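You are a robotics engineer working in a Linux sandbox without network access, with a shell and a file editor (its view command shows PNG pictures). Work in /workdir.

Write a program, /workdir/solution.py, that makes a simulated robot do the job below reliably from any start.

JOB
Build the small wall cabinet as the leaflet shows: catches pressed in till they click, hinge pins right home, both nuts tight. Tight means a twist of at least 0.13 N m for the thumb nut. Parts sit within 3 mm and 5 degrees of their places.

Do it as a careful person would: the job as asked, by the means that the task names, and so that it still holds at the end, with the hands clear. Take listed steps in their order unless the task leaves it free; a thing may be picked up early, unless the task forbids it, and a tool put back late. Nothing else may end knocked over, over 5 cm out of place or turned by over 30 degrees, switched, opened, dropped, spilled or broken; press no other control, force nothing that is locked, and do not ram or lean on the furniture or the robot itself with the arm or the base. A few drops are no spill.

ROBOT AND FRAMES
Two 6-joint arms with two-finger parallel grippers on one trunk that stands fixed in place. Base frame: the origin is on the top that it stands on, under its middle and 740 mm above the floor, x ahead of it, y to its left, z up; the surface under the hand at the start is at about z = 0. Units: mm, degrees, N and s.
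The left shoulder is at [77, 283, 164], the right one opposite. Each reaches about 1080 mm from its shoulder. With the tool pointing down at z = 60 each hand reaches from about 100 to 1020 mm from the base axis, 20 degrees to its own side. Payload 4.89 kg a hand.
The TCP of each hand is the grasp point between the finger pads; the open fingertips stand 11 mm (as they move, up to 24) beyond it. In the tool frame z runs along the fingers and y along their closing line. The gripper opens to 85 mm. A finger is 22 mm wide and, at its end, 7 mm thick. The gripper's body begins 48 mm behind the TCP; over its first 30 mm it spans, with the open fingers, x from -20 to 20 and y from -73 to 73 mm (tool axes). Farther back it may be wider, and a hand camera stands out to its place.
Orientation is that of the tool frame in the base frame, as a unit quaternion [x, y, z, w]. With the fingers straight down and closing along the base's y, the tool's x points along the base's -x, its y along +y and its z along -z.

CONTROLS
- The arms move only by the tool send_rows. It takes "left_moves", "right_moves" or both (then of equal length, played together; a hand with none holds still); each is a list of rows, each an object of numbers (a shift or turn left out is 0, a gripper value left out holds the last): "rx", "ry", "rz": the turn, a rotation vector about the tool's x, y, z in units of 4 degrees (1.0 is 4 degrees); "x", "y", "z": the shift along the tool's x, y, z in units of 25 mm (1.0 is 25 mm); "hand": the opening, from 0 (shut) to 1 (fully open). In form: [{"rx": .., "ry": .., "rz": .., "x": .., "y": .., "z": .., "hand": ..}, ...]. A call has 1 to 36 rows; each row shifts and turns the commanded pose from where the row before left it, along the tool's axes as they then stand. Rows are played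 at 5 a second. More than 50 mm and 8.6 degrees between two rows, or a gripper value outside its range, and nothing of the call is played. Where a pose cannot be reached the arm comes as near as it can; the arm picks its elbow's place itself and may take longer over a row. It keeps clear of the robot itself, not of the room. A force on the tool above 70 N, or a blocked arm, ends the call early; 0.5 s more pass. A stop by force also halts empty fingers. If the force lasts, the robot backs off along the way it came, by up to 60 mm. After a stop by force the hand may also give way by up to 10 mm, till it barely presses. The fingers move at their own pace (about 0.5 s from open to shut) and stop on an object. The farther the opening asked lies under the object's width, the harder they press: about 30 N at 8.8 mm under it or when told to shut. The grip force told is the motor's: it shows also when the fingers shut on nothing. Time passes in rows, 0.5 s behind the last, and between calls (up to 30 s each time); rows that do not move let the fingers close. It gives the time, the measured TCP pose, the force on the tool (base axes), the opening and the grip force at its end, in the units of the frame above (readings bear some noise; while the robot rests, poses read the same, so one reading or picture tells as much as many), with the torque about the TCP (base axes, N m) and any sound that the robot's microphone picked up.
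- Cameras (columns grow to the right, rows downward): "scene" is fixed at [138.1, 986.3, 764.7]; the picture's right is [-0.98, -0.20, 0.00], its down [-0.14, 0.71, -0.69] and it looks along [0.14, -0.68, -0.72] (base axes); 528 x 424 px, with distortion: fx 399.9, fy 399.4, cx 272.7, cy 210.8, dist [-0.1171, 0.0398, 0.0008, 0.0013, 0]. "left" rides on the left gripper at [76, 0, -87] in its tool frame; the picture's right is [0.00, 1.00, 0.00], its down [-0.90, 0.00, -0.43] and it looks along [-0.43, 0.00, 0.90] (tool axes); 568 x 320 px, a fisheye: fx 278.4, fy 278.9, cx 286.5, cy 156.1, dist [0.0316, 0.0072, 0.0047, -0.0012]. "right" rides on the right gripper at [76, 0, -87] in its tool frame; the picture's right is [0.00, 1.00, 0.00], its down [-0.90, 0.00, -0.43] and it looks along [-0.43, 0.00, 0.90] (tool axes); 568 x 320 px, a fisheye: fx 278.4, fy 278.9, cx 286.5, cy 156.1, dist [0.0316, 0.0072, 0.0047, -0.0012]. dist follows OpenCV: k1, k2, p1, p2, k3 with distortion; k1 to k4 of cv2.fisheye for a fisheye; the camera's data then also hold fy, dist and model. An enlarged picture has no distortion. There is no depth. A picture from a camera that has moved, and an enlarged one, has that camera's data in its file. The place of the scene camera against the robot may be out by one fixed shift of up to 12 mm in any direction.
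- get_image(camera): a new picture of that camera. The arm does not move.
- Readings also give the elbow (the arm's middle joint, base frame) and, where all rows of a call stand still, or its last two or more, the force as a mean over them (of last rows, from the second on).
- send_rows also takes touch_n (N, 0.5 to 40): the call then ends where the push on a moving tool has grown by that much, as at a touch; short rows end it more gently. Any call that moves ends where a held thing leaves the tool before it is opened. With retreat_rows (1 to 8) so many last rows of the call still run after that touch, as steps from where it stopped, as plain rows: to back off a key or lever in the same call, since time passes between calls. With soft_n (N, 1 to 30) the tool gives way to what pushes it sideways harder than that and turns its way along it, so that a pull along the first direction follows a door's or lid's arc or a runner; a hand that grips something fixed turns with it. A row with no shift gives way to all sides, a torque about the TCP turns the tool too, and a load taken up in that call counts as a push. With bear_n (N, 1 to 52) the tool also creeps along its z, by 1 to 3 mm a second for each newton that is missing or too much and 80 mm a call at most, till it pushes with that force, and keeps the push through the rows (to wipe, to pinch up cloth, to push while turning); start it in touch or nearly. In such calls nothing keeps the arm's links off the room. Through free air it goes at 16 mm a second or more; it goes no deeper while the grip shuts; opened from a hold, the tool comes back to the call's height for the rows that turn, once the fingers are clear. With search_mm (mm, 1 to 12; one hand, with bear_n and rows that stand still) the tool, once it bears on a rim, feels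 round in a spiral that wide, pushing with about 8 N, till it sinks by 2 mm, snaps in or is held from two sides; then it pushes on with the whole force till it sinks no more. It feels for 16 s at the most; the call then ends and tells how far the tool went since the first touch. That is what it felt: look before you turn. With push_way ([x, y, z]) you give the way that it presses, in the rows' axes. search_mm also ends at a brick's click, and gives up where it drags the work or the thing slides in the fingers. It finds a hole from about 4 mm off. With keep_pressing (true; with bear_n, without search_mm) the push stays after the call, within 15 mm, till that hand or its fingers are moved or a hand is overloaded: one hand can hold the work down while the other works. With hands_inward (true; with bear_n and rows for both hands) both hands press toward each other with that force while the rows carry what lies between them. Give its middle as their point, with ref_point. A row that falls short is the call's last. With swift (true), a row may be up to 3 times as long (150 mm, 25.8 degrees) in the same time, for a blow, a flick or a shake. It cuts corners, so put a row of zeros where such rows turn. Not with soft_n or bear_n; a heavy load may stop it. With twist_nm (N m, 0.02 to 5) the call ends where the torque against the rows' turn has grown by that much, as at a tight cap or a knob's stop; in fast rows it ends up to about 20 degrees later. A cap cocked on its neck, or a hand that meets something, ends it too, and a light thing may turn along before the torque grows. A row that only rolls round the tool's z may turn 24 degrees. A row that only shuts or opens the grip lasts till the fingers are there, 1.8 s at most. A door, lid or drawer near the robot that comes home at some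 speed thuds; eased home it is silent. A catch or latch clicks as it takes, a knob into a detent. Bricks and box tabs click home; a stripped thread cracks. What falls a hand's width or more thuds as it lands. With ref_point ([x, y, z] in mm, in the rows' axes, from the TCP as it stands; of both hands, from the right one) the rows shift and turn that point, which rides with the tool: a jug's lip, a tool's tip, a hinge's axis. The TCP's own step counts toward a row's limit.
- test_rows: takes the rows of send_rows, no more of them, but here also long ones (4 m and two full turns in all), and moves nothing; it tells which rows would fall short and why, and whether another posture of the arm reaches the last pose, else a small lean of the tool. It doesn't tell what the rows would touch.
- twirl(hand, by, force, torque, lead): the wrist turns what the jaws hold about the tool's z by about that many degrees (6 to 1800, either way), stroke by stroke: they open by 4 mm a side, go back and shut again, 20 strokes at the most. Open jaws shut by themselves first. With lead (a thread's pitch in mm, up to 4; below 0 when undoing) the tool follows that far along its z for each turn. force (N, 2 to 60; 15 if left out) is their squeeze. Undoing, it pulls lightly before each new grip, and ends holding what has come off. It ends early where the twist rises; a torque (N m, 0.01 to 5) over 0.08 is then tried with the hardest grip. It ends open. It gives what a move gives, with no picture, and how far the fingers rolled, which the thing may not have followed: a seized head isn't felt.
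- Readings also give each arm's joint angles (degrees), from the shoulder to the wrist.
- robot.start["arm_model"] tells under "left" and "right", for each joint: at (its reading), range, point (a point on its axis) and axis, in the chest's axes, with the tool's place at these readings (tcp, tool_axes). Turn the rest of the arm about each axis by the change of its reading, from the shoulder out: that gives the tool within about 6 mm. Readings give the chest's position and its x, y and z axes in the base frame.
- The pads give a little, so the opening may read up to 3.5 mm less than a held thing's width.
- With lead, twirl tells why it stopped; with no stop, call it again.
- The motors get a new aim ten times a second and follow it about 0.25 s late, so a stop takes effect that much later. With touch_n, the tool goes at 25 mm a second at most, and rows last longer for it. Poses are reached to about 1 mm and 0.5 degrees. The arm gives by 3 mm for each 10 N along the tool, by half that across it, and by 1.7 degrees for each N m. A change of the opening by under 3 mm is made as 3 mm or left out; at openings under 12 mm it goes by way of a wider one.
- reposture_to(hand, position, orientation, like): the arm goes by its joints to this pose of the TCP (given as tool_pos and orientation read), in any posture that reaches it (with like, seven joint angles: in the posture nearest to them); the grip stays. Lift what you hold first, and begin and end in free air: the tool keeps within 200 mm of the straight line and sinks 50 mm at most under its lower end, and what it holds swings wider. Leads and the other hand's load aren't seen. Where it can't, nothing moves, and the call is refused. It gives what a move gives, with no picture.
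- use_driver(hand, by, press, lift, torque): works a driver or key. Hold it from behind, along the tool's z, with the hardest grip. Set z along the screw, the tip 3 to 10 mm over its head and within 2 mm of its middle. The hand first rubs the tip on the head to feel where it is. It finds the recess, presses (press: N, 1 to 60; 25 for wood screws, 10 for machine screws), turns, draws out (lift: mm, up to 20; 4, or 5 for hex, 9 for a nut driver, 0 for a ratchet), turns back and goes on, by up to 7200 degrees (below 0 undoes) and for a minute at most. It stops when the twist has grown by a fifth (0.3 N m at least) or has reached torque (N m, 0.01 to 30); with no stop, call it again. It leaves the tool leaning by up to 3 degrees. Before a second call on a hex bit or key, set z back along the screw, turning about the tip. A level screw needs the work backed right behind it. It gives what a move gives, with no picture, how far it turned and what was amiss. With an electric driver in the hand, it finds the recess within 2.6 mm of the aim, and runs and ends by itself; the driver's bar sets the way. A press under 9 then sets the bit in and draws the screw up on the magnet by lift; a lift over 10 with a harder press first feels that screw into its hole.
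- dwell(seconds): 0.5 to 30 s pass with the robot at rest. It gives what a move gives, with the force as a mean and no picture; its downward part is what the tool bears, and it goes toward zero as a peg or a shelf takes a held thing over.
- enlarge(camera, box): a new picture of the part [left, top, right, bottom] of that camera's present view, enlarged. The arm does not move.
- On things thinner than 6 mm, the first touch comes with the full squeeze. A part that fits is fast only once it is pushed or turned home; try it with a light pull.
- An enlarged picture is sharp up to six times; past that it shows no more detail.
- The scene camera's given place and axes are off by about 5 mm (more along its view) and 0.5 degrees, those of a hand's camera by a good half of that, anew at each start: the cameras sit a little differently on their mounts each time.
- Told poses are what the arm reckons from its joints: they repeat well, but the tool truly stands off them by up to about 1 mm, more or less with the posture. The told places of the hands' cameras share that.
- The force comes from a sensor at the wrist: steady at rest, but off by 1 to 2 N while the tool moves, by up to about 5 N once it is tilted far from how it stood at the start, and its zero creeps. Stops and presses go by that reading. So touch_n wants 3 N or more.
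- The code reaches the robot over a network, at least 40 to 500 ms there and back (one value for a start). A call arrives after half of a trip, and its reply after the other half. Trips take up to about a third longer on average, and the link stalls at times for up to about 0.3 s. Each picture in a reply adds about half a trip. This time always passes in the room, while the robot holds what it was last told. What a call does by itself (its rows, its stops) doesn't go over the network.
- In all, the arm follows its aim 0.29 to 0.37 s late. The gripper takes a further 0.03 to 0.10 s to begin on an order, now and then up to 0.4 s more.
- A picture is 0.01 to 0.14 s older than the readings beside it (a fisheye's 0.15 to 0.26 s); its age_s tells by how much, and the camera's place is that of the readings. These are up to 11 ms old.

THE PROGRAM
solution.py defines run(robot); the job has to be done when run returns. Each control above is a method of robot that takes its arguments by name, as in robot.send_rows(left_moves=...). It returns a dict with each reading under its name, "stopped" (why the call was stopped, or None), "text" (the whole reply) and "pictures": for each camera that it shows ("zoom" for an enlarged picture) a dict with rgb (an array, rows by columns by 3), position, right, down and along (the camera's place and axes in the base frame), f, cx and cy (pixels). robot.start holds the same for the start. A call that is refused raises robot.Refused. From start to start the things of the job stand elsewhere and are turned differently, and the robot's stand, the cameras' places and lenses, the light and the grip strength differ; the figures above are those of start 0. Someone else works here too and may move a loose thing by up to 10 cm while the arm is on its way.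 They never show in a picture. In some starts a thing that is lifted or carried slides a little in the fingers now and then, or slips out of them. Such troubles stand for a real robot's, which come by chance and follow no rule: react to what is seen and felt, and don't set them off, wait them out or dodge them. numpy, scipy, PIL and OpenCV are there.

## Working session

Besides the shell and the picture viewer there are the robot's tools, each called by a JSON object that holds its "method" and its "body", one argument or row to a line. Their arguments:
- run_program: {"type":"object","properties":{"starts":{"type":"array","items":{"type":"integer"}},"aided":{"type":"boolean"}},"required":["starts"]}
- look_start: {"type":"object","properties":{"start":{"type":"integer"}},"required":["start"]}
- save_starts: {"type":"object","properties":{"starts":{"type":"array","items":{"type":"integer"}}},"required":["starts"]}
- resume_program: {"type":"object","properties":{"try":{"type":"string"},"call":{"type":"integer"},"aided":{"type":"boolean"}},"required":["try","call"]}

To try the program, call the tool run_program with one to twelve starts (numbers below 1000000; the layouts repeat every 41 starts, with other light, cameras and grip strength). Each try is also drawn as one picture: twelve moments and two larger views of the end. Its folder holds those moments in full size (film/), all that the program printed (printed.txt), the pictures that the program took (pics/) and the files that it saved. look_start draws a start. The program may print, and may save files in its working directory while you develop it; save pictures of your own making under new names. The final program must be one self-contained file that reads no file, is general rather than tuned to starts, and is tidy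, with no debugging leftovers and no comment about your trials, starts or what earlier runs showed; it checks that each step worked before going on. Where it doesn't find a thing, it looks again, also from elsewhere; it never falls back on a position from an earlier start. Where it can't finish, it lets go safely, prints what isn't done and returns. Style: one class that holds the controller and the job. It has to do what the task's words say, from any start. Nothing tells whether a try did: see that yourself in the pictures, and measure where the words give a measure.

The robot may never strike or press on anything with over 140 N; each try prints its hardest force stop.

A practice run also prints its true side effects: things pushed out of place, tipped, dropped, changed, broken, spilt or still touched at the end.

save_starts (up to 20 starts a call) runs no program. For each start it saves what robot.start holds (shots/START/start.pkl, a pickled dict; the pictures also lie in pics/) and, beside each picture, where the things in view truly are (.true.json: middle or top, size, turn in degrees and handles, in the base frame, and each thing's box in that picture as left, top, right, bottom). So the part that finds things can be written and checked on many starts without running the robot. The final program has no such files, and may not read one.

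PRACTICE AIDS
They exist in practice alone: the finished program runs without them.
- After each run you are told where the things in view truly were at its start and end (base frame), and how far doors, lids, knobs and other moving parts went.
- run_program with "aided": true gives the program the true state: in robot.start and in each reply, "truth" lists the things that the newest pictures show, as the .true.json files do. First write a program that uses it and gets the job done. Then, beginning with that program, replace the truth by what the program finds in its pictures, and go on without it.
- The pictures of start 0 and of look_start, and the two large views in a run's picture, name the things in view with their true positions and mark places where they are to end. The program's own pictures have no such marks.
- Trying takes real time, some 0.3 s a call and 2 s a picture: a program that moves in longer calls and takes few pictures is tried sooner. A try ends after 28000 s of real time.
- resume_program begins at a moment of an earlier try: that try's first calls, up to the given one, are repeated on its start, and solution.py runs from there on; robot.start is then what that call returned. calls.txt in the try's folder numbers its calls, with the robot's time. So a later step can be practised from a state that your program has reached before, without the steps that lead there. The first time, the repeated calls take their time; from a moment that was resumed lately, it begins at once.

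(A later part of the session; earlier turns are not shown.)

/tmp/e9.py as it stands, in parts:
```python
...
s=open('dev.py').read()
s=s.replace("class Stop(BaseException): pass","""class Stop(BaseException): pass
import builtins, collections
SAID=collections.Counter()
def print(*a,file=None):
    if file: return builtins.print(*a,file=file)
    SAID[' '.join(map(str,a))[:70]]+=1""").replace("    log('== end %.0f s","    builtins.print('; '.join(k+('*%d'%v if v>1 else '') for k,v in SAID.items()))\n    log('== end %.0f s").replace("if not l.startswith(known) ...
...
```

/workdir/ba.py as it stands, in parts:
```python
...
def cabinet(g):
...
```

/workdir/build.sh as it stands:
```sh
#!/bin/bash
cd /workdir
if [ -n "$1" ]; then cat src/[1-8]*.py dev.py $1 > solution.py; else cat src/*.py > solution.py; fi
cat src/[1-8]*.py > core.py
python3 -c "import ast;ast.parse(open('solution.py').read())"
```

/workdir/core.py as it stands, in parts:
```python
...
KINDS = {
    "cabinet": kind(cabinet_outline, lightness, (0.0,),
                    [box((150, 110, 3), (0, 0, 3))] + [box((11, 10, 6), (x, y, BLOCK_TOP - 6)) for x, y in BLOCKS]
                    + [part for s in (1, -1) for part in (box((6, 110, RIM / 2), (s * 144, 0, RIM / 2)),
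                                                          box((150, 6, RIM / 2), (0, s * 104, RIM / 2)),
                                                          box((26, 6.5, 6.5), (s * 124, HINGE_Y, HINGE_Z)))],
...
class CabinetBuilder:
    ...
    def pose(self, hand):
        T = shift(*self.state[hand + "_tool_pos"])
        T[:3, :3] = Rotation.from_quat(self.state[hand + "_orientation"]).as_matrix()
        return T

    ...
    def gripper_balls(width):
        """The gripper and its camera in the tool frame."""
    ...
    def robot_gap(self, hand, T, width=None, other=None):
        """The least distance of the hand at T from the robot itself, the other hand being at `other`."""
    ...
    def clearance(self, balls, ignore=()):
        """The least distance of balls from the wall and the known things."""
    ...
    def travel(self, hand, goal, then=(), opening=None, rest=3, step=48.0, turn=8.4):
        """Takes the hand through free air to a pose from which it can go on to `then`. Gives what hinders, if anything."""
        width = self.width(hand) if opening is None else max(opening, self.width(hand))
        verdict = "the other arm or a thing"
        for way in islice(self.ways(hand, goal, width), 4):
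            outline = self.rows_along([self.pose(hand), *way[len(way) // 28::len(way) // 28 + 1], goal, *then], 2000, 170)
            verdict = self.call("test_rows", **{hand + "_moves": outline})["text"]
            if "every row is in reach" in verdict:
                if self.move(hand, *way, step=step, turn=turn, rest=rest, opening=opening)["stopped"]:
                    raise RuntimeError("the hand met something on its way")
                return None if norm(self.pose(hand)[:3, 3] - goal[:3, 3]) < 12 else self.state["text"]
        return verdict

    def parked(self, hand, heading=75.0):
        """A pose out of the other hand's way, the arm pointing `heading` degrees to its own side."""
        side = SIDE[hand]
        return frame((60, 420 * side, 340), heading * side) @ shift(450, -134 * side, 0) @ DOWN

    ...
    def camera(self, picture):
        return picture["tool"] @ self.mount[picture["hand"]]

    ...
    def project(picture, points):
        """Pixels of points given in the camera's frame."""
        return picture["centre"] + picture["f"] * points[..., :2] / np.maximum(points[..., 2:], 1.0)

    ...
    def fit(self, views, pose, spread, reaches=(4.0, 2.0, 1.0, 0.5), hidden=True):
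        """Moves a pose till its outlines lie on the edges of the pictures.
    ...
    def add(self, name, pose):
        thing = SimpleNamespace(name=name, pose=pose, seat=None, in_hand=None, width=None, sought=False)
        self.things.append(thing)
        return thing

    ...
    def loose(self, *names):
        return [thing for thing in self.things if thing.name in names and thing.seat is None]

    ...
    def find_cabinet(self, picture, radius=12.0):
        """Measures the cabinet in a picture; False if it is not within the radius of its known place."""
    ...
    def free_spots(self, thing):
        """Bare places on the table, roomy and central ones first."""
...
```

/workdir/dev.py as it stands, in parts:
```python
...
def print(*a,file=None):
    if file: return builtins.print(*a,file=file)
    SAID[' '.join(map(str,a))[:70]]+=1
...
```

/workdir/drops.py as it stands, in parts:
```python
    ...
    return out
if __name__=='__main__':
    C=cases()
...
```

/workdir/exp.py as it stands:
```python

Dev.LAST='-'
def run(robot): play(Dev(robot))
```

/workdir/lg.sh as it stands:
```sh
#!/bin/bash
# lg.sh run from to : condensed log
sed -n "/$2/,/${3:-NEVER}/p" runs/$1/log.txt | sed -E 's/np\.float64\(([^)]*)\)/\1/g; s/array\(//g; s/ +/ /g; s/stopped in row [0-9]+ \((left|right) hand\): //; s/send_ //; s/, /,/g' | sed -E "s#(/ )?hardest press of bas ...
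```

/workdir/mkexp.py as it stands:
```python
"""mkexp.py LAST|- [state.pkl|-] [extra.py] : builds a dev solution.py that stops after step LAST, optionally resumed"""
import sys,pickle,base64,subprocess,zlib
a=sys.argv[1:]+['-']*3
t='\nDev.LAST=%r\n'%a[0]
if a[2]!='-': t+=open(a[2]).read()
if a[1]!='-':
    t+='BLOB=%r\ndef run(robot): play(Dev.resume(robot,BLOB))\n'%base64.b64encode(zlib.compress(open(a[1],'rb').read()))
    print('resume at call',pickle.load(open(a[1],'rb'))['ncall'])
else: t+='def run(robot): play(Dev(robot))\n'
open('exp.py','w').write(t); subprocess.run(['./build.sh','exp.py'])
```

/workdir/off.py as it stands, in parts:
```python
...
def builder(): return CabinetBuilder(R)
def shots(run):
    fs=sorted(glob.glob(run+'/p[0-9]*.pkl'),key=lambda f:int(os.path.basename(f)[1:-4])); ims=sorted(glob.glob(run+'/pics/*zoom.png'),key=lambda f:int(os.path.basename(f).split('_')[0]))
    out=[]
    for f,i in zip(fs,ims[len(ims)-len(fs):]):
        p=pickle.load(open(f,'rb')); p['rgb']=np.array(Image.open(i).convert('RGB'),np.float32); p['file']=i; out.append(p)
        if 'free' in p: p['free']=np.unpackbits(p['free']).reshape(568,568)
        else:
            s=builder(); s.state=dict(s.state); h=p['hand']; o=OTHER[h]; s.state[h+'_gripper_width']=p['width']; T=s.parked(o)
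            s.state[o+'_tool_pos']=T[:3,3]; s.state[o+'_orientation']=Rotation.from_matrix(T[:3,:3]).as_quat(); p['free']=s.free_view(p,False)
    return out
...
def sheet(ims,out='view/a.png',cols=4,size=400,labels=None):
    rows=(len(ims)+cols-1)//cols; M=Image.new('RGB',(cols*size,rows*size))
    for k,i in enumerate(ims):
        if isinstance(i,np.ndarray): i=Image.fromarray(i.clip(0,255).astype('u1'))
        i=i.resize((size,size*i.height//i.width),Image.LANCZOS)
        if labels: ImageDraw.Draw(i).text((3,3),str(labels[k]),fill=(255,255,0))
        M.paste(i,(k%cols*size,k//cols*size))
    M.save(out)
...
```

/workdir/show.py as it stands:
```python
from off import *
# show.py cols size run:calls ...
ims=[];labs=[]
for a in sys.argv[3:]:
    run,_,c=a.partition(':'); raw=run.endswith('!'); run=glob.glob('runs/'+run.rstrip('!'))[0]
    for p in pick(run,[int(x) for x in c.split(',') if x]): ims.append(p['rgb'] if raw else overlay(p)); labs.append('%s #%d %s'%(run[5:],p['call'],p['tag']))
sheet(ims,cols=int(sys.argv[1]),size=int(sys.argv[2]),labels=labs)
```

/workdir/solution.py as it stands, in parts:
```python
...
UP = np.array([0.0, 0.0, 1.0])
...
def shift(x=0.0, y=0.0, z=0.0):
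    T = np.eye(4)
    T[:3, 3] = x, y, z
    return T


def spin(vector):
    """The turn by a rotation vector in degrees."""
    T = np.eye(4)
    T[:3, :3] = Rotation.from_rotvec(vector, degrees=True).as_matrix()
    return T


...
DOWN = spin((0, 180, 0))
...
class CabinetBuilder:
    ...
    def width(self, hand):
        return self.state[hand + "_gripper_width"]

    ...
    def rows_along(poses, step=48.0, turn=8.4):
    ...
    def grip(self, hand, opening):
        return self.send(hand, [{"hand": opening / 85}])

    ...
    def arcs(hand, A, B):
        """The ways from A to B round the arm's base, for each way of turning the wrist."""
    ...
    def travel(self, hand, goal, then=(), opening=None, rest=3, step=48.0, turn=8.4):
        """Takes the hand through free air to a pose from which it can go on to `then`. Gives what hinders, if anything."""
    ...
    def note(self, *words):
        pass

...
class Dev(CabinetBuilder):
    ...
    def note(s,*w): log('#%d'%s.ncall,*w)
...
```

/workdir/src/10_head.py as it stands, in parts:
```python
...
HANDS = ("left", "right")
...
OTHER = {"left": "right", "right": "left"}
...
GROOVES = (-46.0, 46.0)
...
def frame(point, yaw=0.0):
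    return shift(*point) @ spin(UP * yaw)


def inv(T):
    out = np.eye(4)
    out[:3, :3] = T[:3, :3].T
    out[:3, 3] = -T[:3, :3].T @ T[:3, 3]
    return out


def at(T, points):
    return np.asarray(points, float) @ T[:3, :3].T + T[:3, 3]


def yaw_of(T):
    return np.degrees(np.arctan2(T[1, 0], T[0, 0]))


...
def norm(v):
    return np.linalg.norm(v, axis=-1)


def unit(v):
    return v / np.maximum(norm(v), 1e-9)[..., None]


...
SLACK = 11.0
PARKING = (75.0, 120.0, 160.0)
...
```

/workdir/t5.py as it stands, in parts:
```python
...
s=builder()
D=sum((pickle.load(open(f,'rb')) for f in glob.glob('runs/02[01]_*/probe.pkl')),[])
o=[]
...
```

View /workdir/view/a.png

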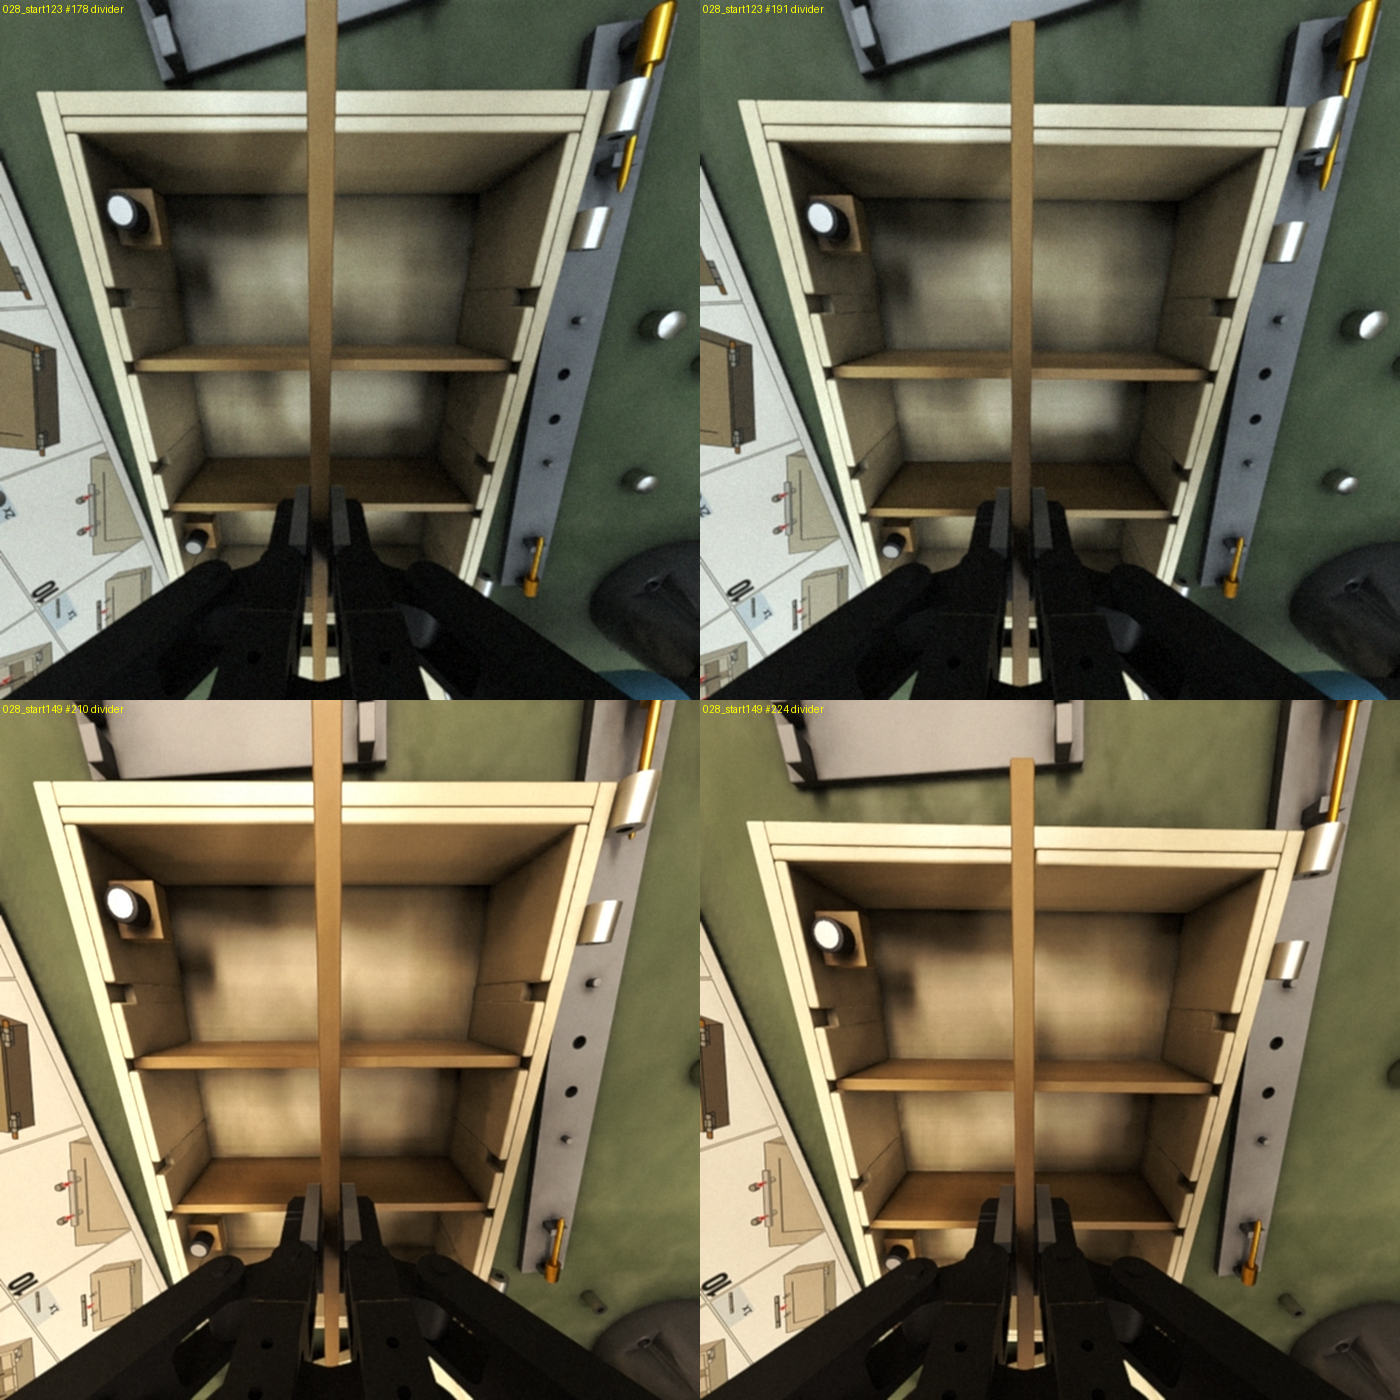

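```bash
cd /workdir && cat > t17.py <<'E'
from off import *
ims=[]
for r in sorted(glob.glob('runs/028_*')):
    P=shots(r); s=builder(); out=[]
    for tag in('shelf 2','divider'):
        ps=[p for p in P if p['tag']==tag and any(t[4] for t in p['things'])]
        if not ps: continue
        p=ps[0]; s.mount[p['hand']]=p['mount']; s.things=[]; s.calibrated={'left','right'}
        cab=[t[1] for t in p['things'] if t[0]=='cabinet'][0]; s.cabinet=s.add('cabinet',cab)
        if not s.find_cabinet(p): continue
        cab=s.cabinet.pose
        for x in GROOVES[:1 if tag=='shelf 2' else 2]:
            T=cab@frame((x,0,42),90)
            F,sh=s.fit([(p,lightness,shelf_outline)],T,(2,1,0,0,0,0),(2,1,.6)); out.append('%s x%d: %s %.2f'%(tag[:3],x,(inv(cab)@F)[:2,3]-(x,0),sh))
            if r[-3:] in('123','149'):
              for y in(-102,0,102):
                if y==0 and tag=='divider': continue
                c=s.project(p,at(inv(s.camera(p))@cab,(x,y,78))); im=Image.fromarray(p['rgb'].astype('u1')).crop((c[0]-25,c[1]-25,c[0]+25,c[1]+25)).resize((200,200),Image.BICUBIC); ims.append(im)
    print(r[-3:],' | '.join(out))
sheet(ims,cols=7,size=200)
E
python3 t17.py
```

```text
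123 she x-46: [ 0.09 -0.29] 0.67 | div x-46: [0.25 2.34] 0.80 | div x46: [ 0.41 -0.02] 0.88
125 she x-46: [ 0.21 -0.58] 0.68 | div x-46: [0.29 1.91] 0.77 | div x46: [0.19 0.49] 0.99
128 she x-46: [0.04 0.66] 0.68 | div x-46: [0.17 0.44] 0.80 | div x46: [0.16 2.45] 0.70
131 she x-46: [-0.24  1.17] 0.75 | div x-46: [-0.    0.99] 0.80 | div x46: [0.46 2.25] 0.78
134 she x-46: [-0.08 -1.1 ] 0.63 | div x-46: [0.01 2.37] 0.78 | div x46: [0.32 0.38] 0.84
140 she x-46: [ 0.35 -1.12] 0.68 | div x-46: [0.25 2.41] 0.79 | div x46: [ 0.03 -0.5 ] 0.85
145 she x-46: [ 0.34 -1.24] 0.65 | div x-46: [0.36 2.88] 0.85 | div x46: [0.36 0.19] 0.86
149 she x-46: [0.16 0.51] 0.69 | div x-46: [0.2  2.73] 0.82 | div x46: [-0.04  0.9 ] 0.94
```

View /workdir/view/a.png

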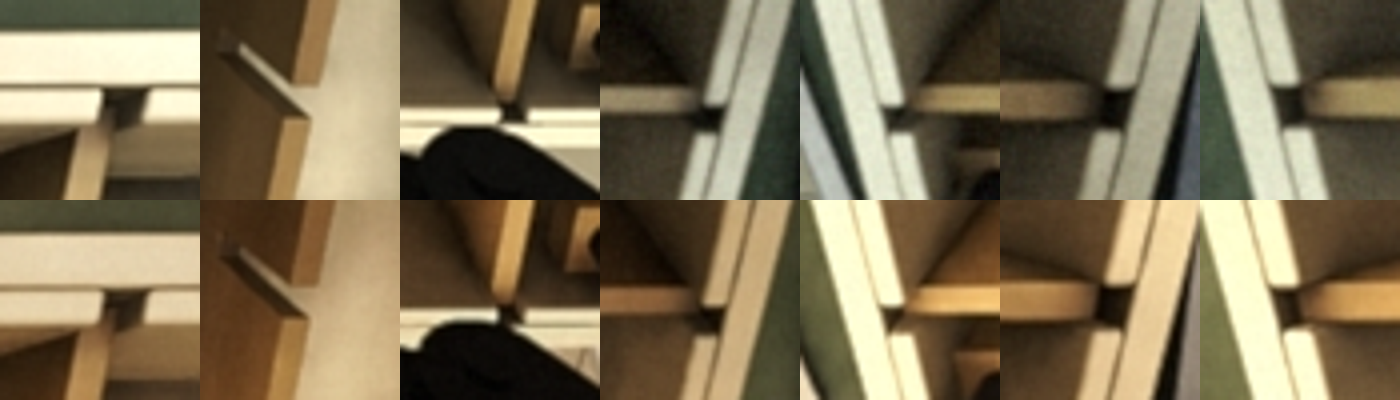

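```bash
cd /workdir && for n in 125 140; do echo "## $n"; W=200 ./lg.sh 028_start$n "== catch 2" "== shelf 1" | grep -v "dwell" | head -12; done; echo "## 128"; W=200 ./lg.sh 028_start128 "== making" "== catch 1" | grep -v dwell; W=190 ./lg.sh 028_start128 "== hinge pin 1" "== spacer 1" | grep -v "dwell\|hinge 0" | head -50
```

```text
## 125
== catch 2 at call 77,158 s,cpu 163
 #78 test right hand would fall short: row 22,23,24 (row 22: the arm would meet the other arm; short by 16.0 mm and 0.0 degrees; another posture of the arm reaches the last pose)
 #79 test right hand would fall short: row 14,15,16 (row 14: the arm would meet the other arm; short by 30.0 mm and 0.0 degrees; another posture of the arm reaches the last pose)
 #80 test right hand would fall short: row 27,28,29 (row 27: the arm would meet the other arm; short by 16.0 mm and 0.0 degrees; another posture of the arm reaches the last pose)
 #81 test right hand would fall short: row 14,15,16 (row 14: the arm would meet the other arm; short by 6.0 mm and 0.0 degrees; another posture of the arm reaches the last pose)
#81 SETBACK catch 2 no hand can take the lying catch
 #82 test right hand would fall short: row 22,23,24 (row 22: the arm would meet the other arm; short by 16.0 mm and 0.0 degrees; another posture of the arm reaches the last pose)
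 #83 test right hand would fall short: row 14,15,16 (row 14: the arm would meet the other arm; short by 30.0 mm and 0.0 degrees; another posture of the arm reaches the last pose)
 #84 test right hand would fall short: row 27,28,29 (row 27: the arm would meet the other arm; short by 16.0 mm and 0.0 degrees; another posture of the arm reaches the last pose)
 #85 test right hand would fall short: row 14,15,16 (row 14: the arm would meet the other arm; short by 6.0 mm and 0.0 degrees; another posture of the arm reaches the last pose)
#85 SETBACK catch 2 no hand can take the lying catch
 #86 test right hand would fall short: row 22,23,24 (row 22: the arm would meet the other arm; short by 16.0 mm and 0.0 degrees; another posture of the arm reaches the last pose)
## 140
== catch 2 at call 82,170 s,cpu 153
 #86 test right hand would fall short: row 23 (row 23: the arm would meet the robot's body; short by 69.0 mm and 0.0 degrees; no clear posture reaches the last pose from here)
 #87 test right hand would fall short: row 23 (row 23: the arm would meet the robot's body; short by 69.0 mm and 0.0 degrees; no clear posture reaches the last pose from here)
 #88 test right hand would fall short: row 19 (row 19: the arm would meet the robot's body; short by 69.0 mm and 0.0 degrees; no clear posture reaches the last pose from here)
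 #89 test right hand would fall short: row 24 (row 24: the arm would meet the robot's body; short by 69.0 mm and 0.0 degrees; no clear posture reaches the last pose from here)
 #90 test right hand would fall short: row 22 (row 22: the arm would meet the robot's body; short by 61.0 mm and 0.0 degrees; no clear posture reaches the last pose from here)
 #91 test right hand would fall short: row 22 (row 22: the arm would meet the robot's body; short by 61.0 mm and 0.0 degrees; no clear posture reaches the last pose from here)
 #92 test right hand would fall short: row 18 (row 18: the arm would meet the robot's body; short by 60.0 mm and 0.0 degrees; no clear posture reaches the last pose from here)
 #93 test right hand would fall short: row 23 (row 23: the arm would meet the robot's body; short by 60.0 mm and 0.0 degrees; no clear posture reaches the last pose from here)
 #94 test left hand would fall short: row 20 (row 20: the arm would meet the robot's body; short by 48.0 mm and 0.0 degrees; no clear posture reaches the last pose from here)
 #95 test left hand would fall short: row 23 (row 23: the arm would meet the robot's body; short by 48.0 mm and 0.0 degrees; no clear posture reaches the last pose from here)
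 #96 test left hand would fall short: row 20 (row 20: the arm would meet the robot's body; short by 48.0 mm and 0.0 degrees; no clear posture reaches the last pose from here)
## 128
== making room at call 52,120 s,cpu 160
#52 room 29.1
#52 pull [-16.26 0. 0. ] 19.26487975616645
#64 cabinet 0.82 1.0 [344. 97.4 0.93] 3.98
== catch 1 at call 65,153 s,cpu 161
== hinge pin 1 at call 351,762 s,cpu 189
#353 pick pin left 843 lean 18 at [-29. -0. 20.]
#354 pin examine [(3.0,0.47,[163.8,10.9,24. ]),91.8,0.0)]
#359 grip 11.5 [1.5 1.9 7.4] [ 0.66 1.16 -1.63]
#370 pin 42.96 [-42.96 0.13 0.67] [ 1. -0.6 -1.4]
#372 pin 29.41 [-29.4 0.23 1.04] [ 3.3 -0.3 -3.1]
#374 pin 28.11 [-28.03 2.42 1.03] [ 4.6 -1.6 -3.9]
#381 pin 51.3 [-51.27 2.22 -0.21] [4.1 0.4 0.4]
#388 pin 49.95 [-49.92 2.23 -0.72] [2.1 0. 1.7]
#395 pin 51.27 [-51.2 3.88 -0.51] [ 5.9 -0.2 0.1]
#409 down -1.23
#411 SETBACK hinge pin 1 the pin did not go home
#413 pick pin left 871 lean 0 at [-29. -0. 20.]
#414 pin examine [(0.8,0.39,[ 154.3,-199.7,4.7]),90.1,-4.4)]
#419 grip 11.5 [0.3 0.9 0.8] [-0.59 0.36 0.37]
#429 pin 43.69 [-43.69 0.02 0.41] [ 0.7 -0.1 -1.7]
#431 pin 29.15 [-29.15 -0.44 0.73] [0.7 1.3 0.1]
#433 pin 8.44 [-8.44 -0.12 0.56] [ 1.5 1. -0.6]
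#435 pin -0.43 [0.43 0.51 0.37] [ 5.1 -0.8 -0.7]
== hinge pin 2 at call 438,916 s,cpu 199
#447 pick pin left 760 lean 33 at [-29. -0. 20.]
#448 pin examine []
#451 pin examine [(19.3,0.51,[148.5,336.1,24. ]),-91.8,0.0)]
#451 SETBACK hinge pin 2 the pin was not where it had been seen
 #458 test left hand would fall short: row 28 (row 28: the arm would meet the robot's body; short by 16.0 mm and 0.0 degrees; no clear posture reaches the last pose from here)
 #459 test left hand would fall short: row 18 (row 18: the arm would meet the robot's body; short by 15.0 mm and 0.0 degrees; no clear posture reaches the last pose from here)
 #460 test left hand would fall short: row 21 (row 21: the arm would meet the robot's body; short by 15.0 mm and 0.0 degrees; no clear posture reaches the last pose from here)
 #461 test left hand would fall short: row 18 (row 18: the arm would meet the robot's body; short by 15.0 mm and 0.0 degrees; no clear posture reaches the last pose from here)
 #462 test left hand would fall short: row 16 (row 16: the arm would meet the robot's body; short by 16.0 mm and 0.0 degrees; no clear posture reaches the last pose from here)
 #463 test left hand would fall short: row 19 (row 19: the arm would meet the robot's body; short by 15.0 mm and 0.0 degrees; no clear posture reaches the last pose from here)
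 #464 test left hand would fall short: row 21 (row 21: the arm would meet the robot's body; short by 15.0 mm and 0.0 degrees; no clear posture reaches the last pose from here)
 #465 test left hand would fall short: row 18 (row 18: the arm would meet the robot's body; short by 15.0 mm and 0.0 degrees; no clear posture reaches the last pose from here)
 #466 test left hand would fall short: row 29 (row 29: the arm would meet the robot's body; short by 48.0 mm and 0.0 degrees; no clear posture reaches the last pose from here)
 #467 test left hand would fall short: row 19 (row 19: the arm would meet the robot's body; short by 48.0 mm and 0.0 degrees; no clear posture reaches the last pose from here)
 #468 test left hand would fall short: row 22 (row 22: the arm would meet the robot's body; short by 49.0 mm and 0.0 degrees; no clear posture reaches the last pose from here)
 #469 test left hand would fall short: row 16 (row 16: the arm would meet the robot's body; short by 48.0 mm and 0.0 degrees; no clear posture reaches the last pose from here)
 #470 test left hand would fall short: row 16 (row 16: the arm would meet the robot's body; short by 49.0 mm and 0.0 degrees; no clear posture reaches the last pose from here)
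 #471 test left hand would fall short: row 19 (row 19: the arm would meet the robot's body; short by 48.0 mm and 0.0 degrees; no clear posture reaches the last pose from here)
 #472 test left hand would fall short: row 20 (row 20: the arm would meet the robot's body; short by 49.0 mm and 0.0 degrees; no clear posture reaches the last pose from here)
 #473 test left hand would fall short: row 16 (row 16: the arm would meet the robot's body; short by 49.0 mm and 0.0 degrees; no clear posture reaches the last pose from here)
 #474 test right hand would fall short: row 28 (row 28: the arm would meet the robot's body; short by 45.0 mm and 0.0 degrees; no clear posture reaches the last pose from here)
 #475 test right hand would fall short: row 29 (row 29: the arm would meet the robot's body; short by 45.0 mm and 0.0 degrees; no clear posture reaches the last pose from here)
 #476 test right hand would fall short: row 29 (row 29: the arm would meet the robot's body; short by 45.0 mm and 0.0 degrees; no clear posture reaches the last pose from here)
 #477 test right hand would fall short: row 29 (row 29: the arm would meet the robot's body; short by 45.0 mm and 0.0 degrees; no clear posture reaches the last pose from here)
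 #478 test left hand would fall short: row 17 (row 17: the arm would meet the robot's body; short by 53.0 mm and 0.0 degrees; no clear posture reaches the last pose from here)
 #479 test left hand would fall short: row 21 (row 21: the arm would meet the robot's body; short by 51.0 mm and 0.0 degrees; no clear posture reaches the last pose from here)
 #480 test left hand would fall short: row 25 (row 25: the arm would meet the robot's body; short by 51.0 mm and 0.0 degrees; no clear posture reaches the last pose from here)
 #481 test left hand would fall short: row 17 (row 17: the arm would meet the robot's body; short by 53.0 mm and 0.0 degrees; no clear posture reaches the last pose from here)
 #484 test right hand would fall short: row 28 (row 28: the arm would meet the robot's body; short by 66.0 mm and 0.0 degrees; no clear posture reaches the last pose from here)
 #485 test right hand would fall short: row 29 (row 29: the arm would meet the robot's body; short by 66.0 mm and 0.0 degrees; no clear posture reaches the last pose from here)
```

```bash
cd /workdir && head -c 1500 runs/028_start140/calls.txt | tail -c 700; echo; cat > rp.py <<'E'
from off import *
def load(run,label,left=None,right=None):
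    s=builder(); s.state=dict(s.state); s.__dict__.update(pickle.load(open('runs/%s/state_%s.pkl'%(run,label),'rb')))
    for h,T in(('left',left),('right',right)): put(s,h,s.parked(h) if T is None else T)
    return s
def put(s,h,T): s.state[h+'_tool_pos']=T[:3,3].copy(); s.state[h+'_orientation']=Rotation.from_matrix(T[:3,:3]).as_quat()
E
python3 - <<'E'
from rp import *
for run in('028_start125','028_start140'):
    s=load(run,'catch_2'); c=s.loose('lying catch')[0]; print(run,c.pose[:3,3],yaw_of(c.pose),'strip',[t.pose[:2,3] for t in s.loose('strip')],len(s.free_spots(c)))
    K=KINDS['lying catch']
    for i,(g,w) in enumerate(K.grasps+K.makeshift):
        T=c.pose@g; G=s.gripper_balls(w+SLACK); B=np.c_[at(T,G[:,:3]),G[:,3]]
        print(i,'z',T[:3,2].round(1),'room %.0f'%s.clearance(B,[c]),[[round(max(s.robot_gap(h,T,w+SLACK,s.parked(OTHER[h],hd)),-99)) for hd in PARKING] for h in HANDS])
E
python3 show.py 2 568 '028_start125!:12' '028_start140!:12'
```

```text
 96.6 s test_rows
44 104.5 s send_rows
45 105.6 s send_rows
46 105.7 s enlarge
47 107.2 s test_rows
48 110.2 s send_rows
49 110.2 s enlarge
50 110.4 s test_rows
51 111.9 s send_rows
52 112.0 s enlarge
53 113.8 s dwell
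54 114.9 s dwell
55 115.4 s test_rows
56 123.3 s send_rows
57 124.2 s send_rows
58 124.4 s test_rows
59 131.1 s send_rows
60 131.2 s enlarge
61 135.4 s send_rows
62 137.1 s send_rows
63 138.8 s send_rows
64 140.5 s send_rows
65 142.2 s send_rows
66 144.0 s send_rows
67 146.3 s send_rows
68 147.4 s send_rows
69 148.7 s send_rows
70 150.6 s send_rows
71 150.8 s test_rows
72 153.9 s send_rows
73 154.0 s enlarge
74 154.5 s enlarge
75 156.9 s send_rows
76 158.6 s send_rows
77 160.3 
028_start125 [261.54 408.7    7.  ] 80.0 strip [array([214.11, 373.36])] 6
0 z [-0.1 -0.8 -0.6] room -20 [[38, 38, 38], [-99, -99, -99]]
1 z [ 0.  0. -1.] room -10 [[-99, -99, -99], [-39, 11, 74]]
2 z [-0. -0. -1.] room -10 [[-99, -99, -99], [-39, 11, 74]]
3 z [-0.1 -0.3 -0.9] room -13 [[2, 2, 2], [-99, -99, -99]]
4 z [ 0.1  0.3 -0.9] room -10 [[-99, -99, -99], [-36, 10, 73]]
5 z [ 0.1  0.3 -0.9] room -10 [[-99, -99, -99], [-36, 45, 73]]
6 z [-0.1 -0.3 -0.9] room -13 [[24, 24, 24], [-99, -99, -99]]
7 z [-0.1 -0.6 -0.8] room -23 [[13, 13, 13], [-99, -99, -99]]
8 z [ 0.1  0.6 -0.8] room -11 [[-99, -99, -99], [-17, 25, 75]]
9 z [ 0.1  0.6 -0.8] room -11 [[-99, -99, -99], [-17, 64, 75]]
10 z [-0.1 -0.6 -0.8] room -23 [[44, 44, 44], [-99, -99, -99]]
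11 z [-0.1 -0.8 -0.6] room -20 [[38, 38, 38], [-99, -99, -99]]
12 z [ 0.1  0.8 -0.6] room -8 [[14, 14, 14], [-24, 52, 78]]
13 z [ 0.1  0.8 -0.6] room -8 [[14, 14, 14], [13, 78, 78]]
14 z [-0.1 -0.8 -0.6] room -20 [[67, 67, 67], [-99, -99, -99]]
15 z [ 0.3 -0.1 -0.9] room 16 [[-99, -99, -99], [-62, -33, 36]]
16 z [-0.3  0.1 -0.9] room -14 [[50, 50, 50], [-41, 0, 73]]
17 z [-0.3  0.1 -0.9] room -14 [[50, 50, 50], [16, 55, 99]]
18 z [ 0.3 -0.1 -0.9] room 16 [[-99, -99, -99], [-62, -33, 9]]
19 z [ 0.6 -0.1 -0.8] room 12 [[-99, -99, -99], [-63, -57, -25]]
20 z [-0.6  0.1 -0.8] room -25 [[89, 89, 89], [-12, 29, 111]]
21 z [-0.6  0.1 -0.8] room -25 [[89, 89, 89], [47, 84, 112]]
22 z [ 0.6 -0.1 -0.8] room 12 [[-99, -99, -99], [-63, -57, -25]]
23 z [ 0.8 -0.1 -0.6] room 7 [[-99, -99, -99], [-75, -92, -83]]
24 z [-0.8  0.1 -0.6] room -19 [[125, 125, 125], [25, 64, 120]]
25 z [-0.8  0.1 -0.6] room -19 [[125, 125, 125], [77, 106, 120]]
26 z [ 0.8 -0.1 -0.6] room 7 [[-99, -99, -99], [-75, -92, -83]]
028_start140 [148.79 371.21   7.  ] 19.999999999999996 strip [array([213.54, 173.89])] 6
0 z [-0.7 -0.3 -0.6] room 3 [[8, 8, 8], [-99, -99, -99]]
1 z [ 0.  0. -1.] room 26 [[-99, -99, -99], [-78, -14, -14]]
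2 z [-0. -0. -1.] room 26 [[-99, -99, -99], [-78, -12, -1]]
3 z [-0.3 -0.1 -0.9] room 27 [[-99, -99, -99], [-91, -7, -7]]
4 z [ 0.3  0.1 -0.9] room 21 [[-99, -99, -99], [-62, -23, -23]]
5 z [ 0.3  0.1 -0.9] room 21 [[-99, -99, -99], [-48, -23, -23]]
6 z [-0.3 -0.1 -0.9] room 27 [[-99, -99, -99], [-91, -4, 17]]
7 z [-0.5 -0.2 -0.8] room 16 [[-36, -36, -36], [-67, 0, 15]]
8 z [ 0.5  0.2 -0.8] room 24 [[-99, -99, -99], [-61, -40, -40]]
9 z [ 0.5  0.2 -0.8] room 24 [[-99, -99, -99], [-40, -40, -40]]
10 z [-0.5 -0.2 -0.8] room -2 [[20, 20, 20], [-49, 5, 20]]
11 z [-0.7 -0.3 -0.6] room 3 [[8, 8, 8], [-99, -99, -99]]
12 z [ 0.7  0.3 -0.6] room 28 [[-99, -99, -99], [-46, -46, -46]]
13 z [ 0.7  0.3 -0.6] room 28 [[-99, -99, -99], [-46, -46, -46]]
14 z [-0.7 -0.3 -0.6] room -12 [[23, 23, 23], [-99, -99, -99]]
15 z [ 0.1 -0.3 -0.9] room 19 [[-99, -99, -99], [-83, -62, -32]]
16 z [-0.1  0.3 -0.9] room 20 [[-99, -99, -99], [-61, -29, -12]]
17 z [-0.1  0.3 -0.9] room 20 [[-99, -99, -99], [-34, 14, 14]]
18 z [ 0.1 -0.3 -0.9] room 19 [[-99, -99, -99], [-83, -62, -32]]
19 z [ 0.2 -0.5 -0.8] room 21 [[-99, -99, -99], [-99, -99, -99]]
20 z [-0.2  0.5 -0.8] room 14 [[13, 13, 13], [-59, 5, 13]]
21 z [-0.2  0.5 -0.8] room 14 [[16, 16, 16], [-2, 16, 16]]
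22 z [ 0.2 -0.5 -0.8] room 21 [[-99, -99, -99], [-99, -99, -99]]
23 z [ 0.3 -0.7 -0.6] room 22 [[-99, -99, -99], [-99, -99, -99]]
24 z [-0.3  0.7 -0.6] room 6 [[19, 19, 19], [-27, 19, 19]]
25 z [-0.3  0.7 -0.6] room -7 [[19, 19, 19], [19, 19, 19]]
26 z [ 0.3 -0.7 -0.6] room 22 [[-99, -99, -99], [-99, -99, -99]]
```

View /workdir/runs/028_start140/film.png

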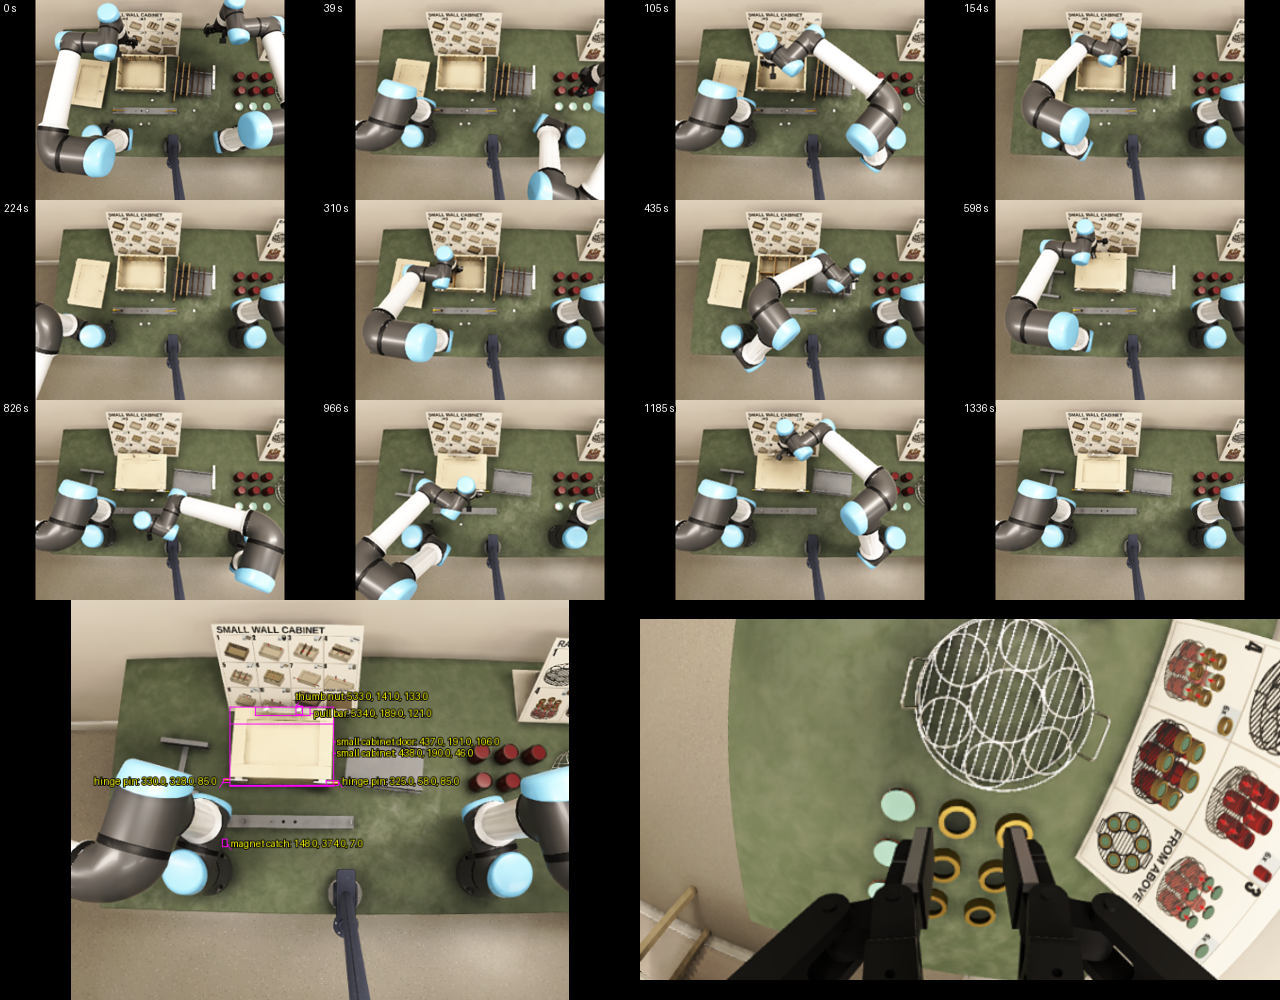

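```bash
cd /workdir && cat > x_probe.py <<'E'
class Probe(Dev):
    def steps(s):
        yield 'probe', s.probe, ()
    def probe(s):
        rng=np.random.default_rng(int(s.pose('left')[0,3]*10)); out=[]
        for h in HANDS: s.grip(h,25)
        sets=[('right',160,(60,420),(-75,30),(300,250,230),130),('right',120,(60,420),(-75,10),(330,230,230),50),('right',75,(60,420),(-75,0),(380,150,230),40),
              ('left',75,(60,420),(-100,60),(400,330,200),150),('left',75,(-10,0),(-10,100),(260,130,200),70),('right',75,(-10,0),(-100,70),(260,-60,200),70)]
        for h,park,centre,arc,hub,count in sets:
            s.park(h); s.park(OTHER[h],park); ok=s.travel(h,frame(hub)@DOWN); s.note('hub',h,ok)
            n=0
            while n<count:
                a=np.radians(rng.uniform(*arc)); u=np.array([np.cos(a),np.sin(a),0]); z=rng.choice([3,3,3,40,100]); own=h=='left' and centre[0]==60
                lean=rng.uniform(0,65); b=a+rng.normal()*0.6; R=spin(lean*np.array([-np.sin(b),np.cos(b),0]))@spin(UP*rng.uniform(-180,180))@DOWN
                line=[shift(*(np.r_[centre,z]+u*r))@R@shift(z=-24) for r in np.arange(400 if own else 300,20,-10)]
                gaps=np.array([s.robot_gap(h,T) for T in line]); good=np.nonzero(gaps>60)[0]
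                if not len(good): continue
                i=good[0]
                while i+1<len(line) and gaps[i+1]>60: i+=1
                j=i
                while j+1<len(line) and gaps[j]>-5: j+=1
                if gaps[j]==-np.inf and rng.random()<.7: continue
                way=next(s.arcs(h,s.pose(h),shift(z=60)@line[i]))
                if not all(s.robot_gap(h,T)>35 for T in way): continue
                poses=[s.pose(h),*way[::3],line[i],line[j]]
                t=s.robot.test_rows(**{h+'_moves':s.rows_along(poses,2000,170)})['text']; n+=1
                out.append((h,s.pose(OTHER[h]),s.width(h),poses,t))
            pickle.dump(out,open('probe.pkl','wb'))
E
python3 mkexp.py - - x_probe.py && sed -i 's/play(Dev(robot))/play(Probe(robot))/' solution.py
```

```text
(no output)
```

{"method": "run_program", "body": {
  "starts": [1,7],
  "aided": true
}}

```text
start 1: the program ran to its end; ended at 325 s after 547 calls; force stops 0; side effects: none; picture: runs/029_start1/film.png
truly, at the start (base frame, mm): small cabinet middle [404.0, 180.0, 46.0], turned -92.0 degrees; slotted shelf middle [397.0, -73.0, 42.0], turned -1.0 degrees; slotted shelf middle [396.0, -108.0, 42.0], turned -1.0 degrees; long divider middle [398.0, -38.0, 35.0], turned -1.0 degrees; guard rail middle [395.0, -143.0, 22.0], turned -91.0 degrees; guard rail middle [394.0, -178.0, 22.0], turned -91.0 degrees; guard rail middle [393.0, -213.0, 22.0], turned -91.0 degrees; small cabinet door middle [387.0, 512.0, 51.0], turned 178.0 degrees; hinge pin middle [215.0, 333.0, 24.0], turned 15.0 degrees; spacer middle [255.0, 178.0, 10.0], turned -25.0 degrees; hinge pin middle [215.0, 11.0, 24.0], turned 165.0 degrees; pull bar middle [450.0, -299.0, 4.0],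 turned -150.0 degrees; magnet catch middle [163.0, 179.0, 7.0], turned -32.0 degrees; magnet catch middle [157.0, 141.0, 7.0], turned -23.0 degrees; thumb nut middle [156.0, 96.0, 9.0], turned 155.0 degrees; leaflet middle [661.0, 89.0, 133.0], turned -92.0 degrees
truly, at the end (base frame, mm): small cabinet middle [404.0, 180.0, 46.0], turned -92.0 degrees; slotted shelf middle [397.0, -73.0, 42.0], turned -1.0 degrees; slotted shelf middle [396.0, -108.0, 42.0], turned -1.0 degrees; long divider middle [398.0, -38.0, 35.0], turned -1.0 degrees; guard rail middle [395.0, -143.0, 22.0], turned -91.0 degrees; guard rail middle [394.0, -178.0, 22.0], turned -91.0 degrees; guard rail middle [393.0, -213.0, 22.0], turned -91.0 degrees; small cabinet door middle [387.0, 512.0, 51.0], turned 178.0 degrees; hinge pin middle [215.0, 333.0, 24.0], turned 15.0 degrees; spacer middle [255.0, 178.0, 10.0], turned -25.0 degrees; hinge pin middle [215.0, 11.0, 24.0], turned 165.0 degrees; spacer middle [92.0, 295.0, 10.0], turned 119.0 degrees; pull bar middle [450.0, -299.0, 4.0], turned -150.0 degrees; magnet catch middle [163.0, 179.0, 7.0], turned -32.0 degrees; thumb nut middle [74.0, 159.0, 9.0], turned -166.0 degrees; magnet catch middle [157.0, 141.0, 7.0], turned -23.0 degrees
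The cabinet is built.

start 7: the program ran to its end; ended at 167 s after 547 calls; force stops 0; side effects: none; picture: runs/029_start7/film.png
truly, at the start (base frame, mm): small cabinet middle [420.0, 146.0, 46.0], turned -79.0 degrees; slotted shelf middle [382.0, -143.0, 42.0], turned -19.0 degrees; slotted shelf middle [371.0, -176.0, 42.0], turned -19.0 degrees; long divider middle [393.0, -110.0, 35.0], turned -19.0 degrees; guard rail middle [360.0, -209.0, 22.0], turned -109.0 degrees; guard rail middle [348.0, -243.0, 22.0], turned -109.0 degrees; guard rail middle [337.0, -276.0, 22.0], turned -109.0 degrees; small cabinet door middle [460.0, 539.0, 51.0], turned 168.0 degrees; hinge pin middle [215.0, 333.0, 24.0], turned 15.0 degrees; spacer middle [165.0, 297.0, 10.0], turned -109.0 degrees; hinge pin middle [215.0, 11.0, 24.0], turned 165.0 degrees; spacer middle [118.0, 44.0, 10.0], turned -170.0 degrees; pull bar middle [327.0, -356.0, 4.0], turned -6.0 degrees; magnet catch middle [115.0, 101.0, 7.0], turned -131.0 degrees; magnet catch middle [124.0, 191.0, 7.0], turned 105.0 degrees; thumb nut middle [165.0, 62.0, 9.0], turned -102.0 degrees
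truly, at the end (base frame, mm): small cabinet middle [420.0, 146.0, 46.0], turned -79.0 degrees; slotted shelf middle [382.0, -143.0, 42.0], turned -19.0 degrees; slotted shelf middle [371.0, -176.0, 42.0], turned -19.0 degrees; long divider middle [393.0, -110.0, 35.0], turned -19.0 degrees; guard rail middle [360.0, -209.0, 22.0], turned -109.0 degrees; guard rail middle [348.0, -243.0, 22.0], turned -109.0 degrees; guard rail middle [337.0, -276.0, 22.0], turned -109.0 degrees; small cabinet door middle [460.0, 539.0, 51.0], turned 168.0 degrees; hinge pin middle [215.0, 333.0, 24.0], turned 15.0 degrees; spacer middle [165.0, 297.0, 10.0], turned -109.0 degrees; hinge pin middle [215.0, 11.0, 24.0], turned 165.0 degrees; spacer middle [118.0, 44.0, 10.0], turned -170.0 degrees; pull bar middle [327.0, -356.0, 4.0], turned -6.0 degrees; magnet catch middle [115.0, 101.0, 7.0], turned -131.0 degrees; thumb nut middle [80.0, 266.0, 9.0], turned 28.0 degrees; magnet catch middle [124.0, 191.0, 7.0], turned 105.0 degrees
The cabinet is built.
```

```bash
cd /workdir && cat > pb.py <<'E'
from rp import *
import re, collections
D=[d for r in sorted(glob.glob('runs/029_*')) for d in pickle.load(open(r+'/probe.pkl','rb'))]
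S=[];OK=[];kinds=collections.Counter()
for h,O,w,poses,t in D:
    if 'every row' in t: kinds['ok']+=1; OK.append((h,O,w,poses[-1])); continue
    m=re.search(r'\(row (\d+): (.*?); short by ([\d.]+) mm and ([\d.]+) deg',t)
    if not m: kinds[t[:80]]+=1; continue
    row,why,mm,deg=int(m[1]),m[2],float(m[3]),float(m[4]); last=row==len(poses)-1
    kinds[why,last,deg>0]+=1
    if last and deg==0:
        A,B=poses[-2:]; L=norm((B-A)[:3,3]); S.append((h,O,w,shift(*unit((A-B)[:3,3])*mm)@B,why,mm,L,unit((A-B)[:3,3])))
if __name__=='__main__':
    print(kinds); print(D[0][4]); print(D[5][4])
    s=builder(); s.state=dict(s.state)
    G=collections.defaultdict(list)
    for h,O,w,T,why,mm,L,u in S:
        put(s,OTHER[h],O); G[h,round(yaw_of(O@DOWN)),why[-14:],'mast' if norm(T[:2,3])<norm(T[:2,3]-(60,420)) else 'base'].append((s.robot_gap(h,T,w),(L-mm)/L))
    for k,v in G.items(): v=np.array(v); print(k,len(v),np.percentile(v[:,0],[0,10,30,50,70,90,100]).round(),np.unique(v[:,1].round(2))[:14])
E
python3 pb.py
```

```text
Counter({("the arm would meet the robot's body", True, False): 790, ('the arm would meet the other arm', True, False): 210, 'ok': 20})
right hand would fall short: row 5 (row 5: the arm would meet the other arm; short by 16.0 mm and 0.0 degrees; no clear posture reaches the last pose from here; it does with the tool turned by [-5.0, 14.0, 1.0] degrees about the base axes)
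right hand would fall short: row 8 (row 8: the arm would meet the other arm; short by 16.0 mm and 0.0 degrees; no clear posture reaches the last pose from here)
('right', 160, ' the other arm', 'base') 86 [ 0.  9. 13. 15. 20. 35. 41.] [0.29 0.3  0.33 0.34 0.36 0.37 0.39 0.4  0.41 0.43 0.44 0.45 0.46 0.49]
('right', 160, "e robot's body", 'base') 169 [ 2. 19. 26. 33. 36. 42. 48.] [0.17 0.23 0.25 0.26 0.27 0.29 0.3  0.31 0.32 0.33 0.35 0.36 0.37 0.38]
('right', 120, "e robot's body", 'base') 47 [ 5. 14. 25. 32. 38. 43. 45.] [0.26 0.27 0.29 0.3  0.32 0.33 0.36 0.37 0.39 0.41 0.45 0.46 0.47 0.48]
('right', 120, ' the other arm', 'base') 52 [ 3. 11. 14. 16. 25. 37. 42.] [0.27 0.29 0.31 0.34 0.36 0.37 0.39 0.4  0.42 0.49 0.5  0.54 0.55 0.57]
('right', 75, ' the other arm', 'base') 72 [ 9. 14. 26. 29. 36. 42. 59.] [0.06 0.21 0.24 0.26 0.28 0.29 0.31 0.32 0.33 0.34 0.35 0.36 0.37 0.38]
('right', 75, "e robot's body", 'base') 6 [22. 22. 23. 27. 34. 37. 37.] [0.29 0.33 0.39 0.55 0.59 0.62]
('left', -75, "e robot's body", 'base') 148 [-1. 14. 20. 24. 28. 37. 45.] [0.23 0.26 0.29 0.3  0.31 0.33 0.37 0.38 0.39 0.4  0.41 0.42 0.43 0.44]
('left', -75, "e robot's body", 'mast') 69 [ 1.  8. 16. 21. 27. 35. 36.] [0.35 0.4  0.41 0.42 0.44 0.45 0.48 0.49 0.5  0.51 0.54 0.55 0.56 0.59]
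('right', 75, "e robot's body", 'mast') 134 [-7.  8. 18. 24. 27. 32. 36.] [0.36 0.38 0.4  0.41 0.42 0.43 0.44 0.45 0.46 0.47 0.48 0.49 0.5  0.51]
('left', -74, "e robot's body", 'base') 150 [-5. 14. 21. 25. 31. 38. 44.] [0.23 0.24 0.27 0.29 0.3  0.31 0.32 0.33 0.34 0.36 0.37 0.39 0.4  0.41]
('left', -74, "e robot's body", 'mast') 67 [ 3.  9. 19. 23. 27. 33. 38.] [0.32 0.35 0.36 0.39 0.41 0.42 0.44 0.45 0.46 0.48 0.49 0.5  0.51 0.55]
```

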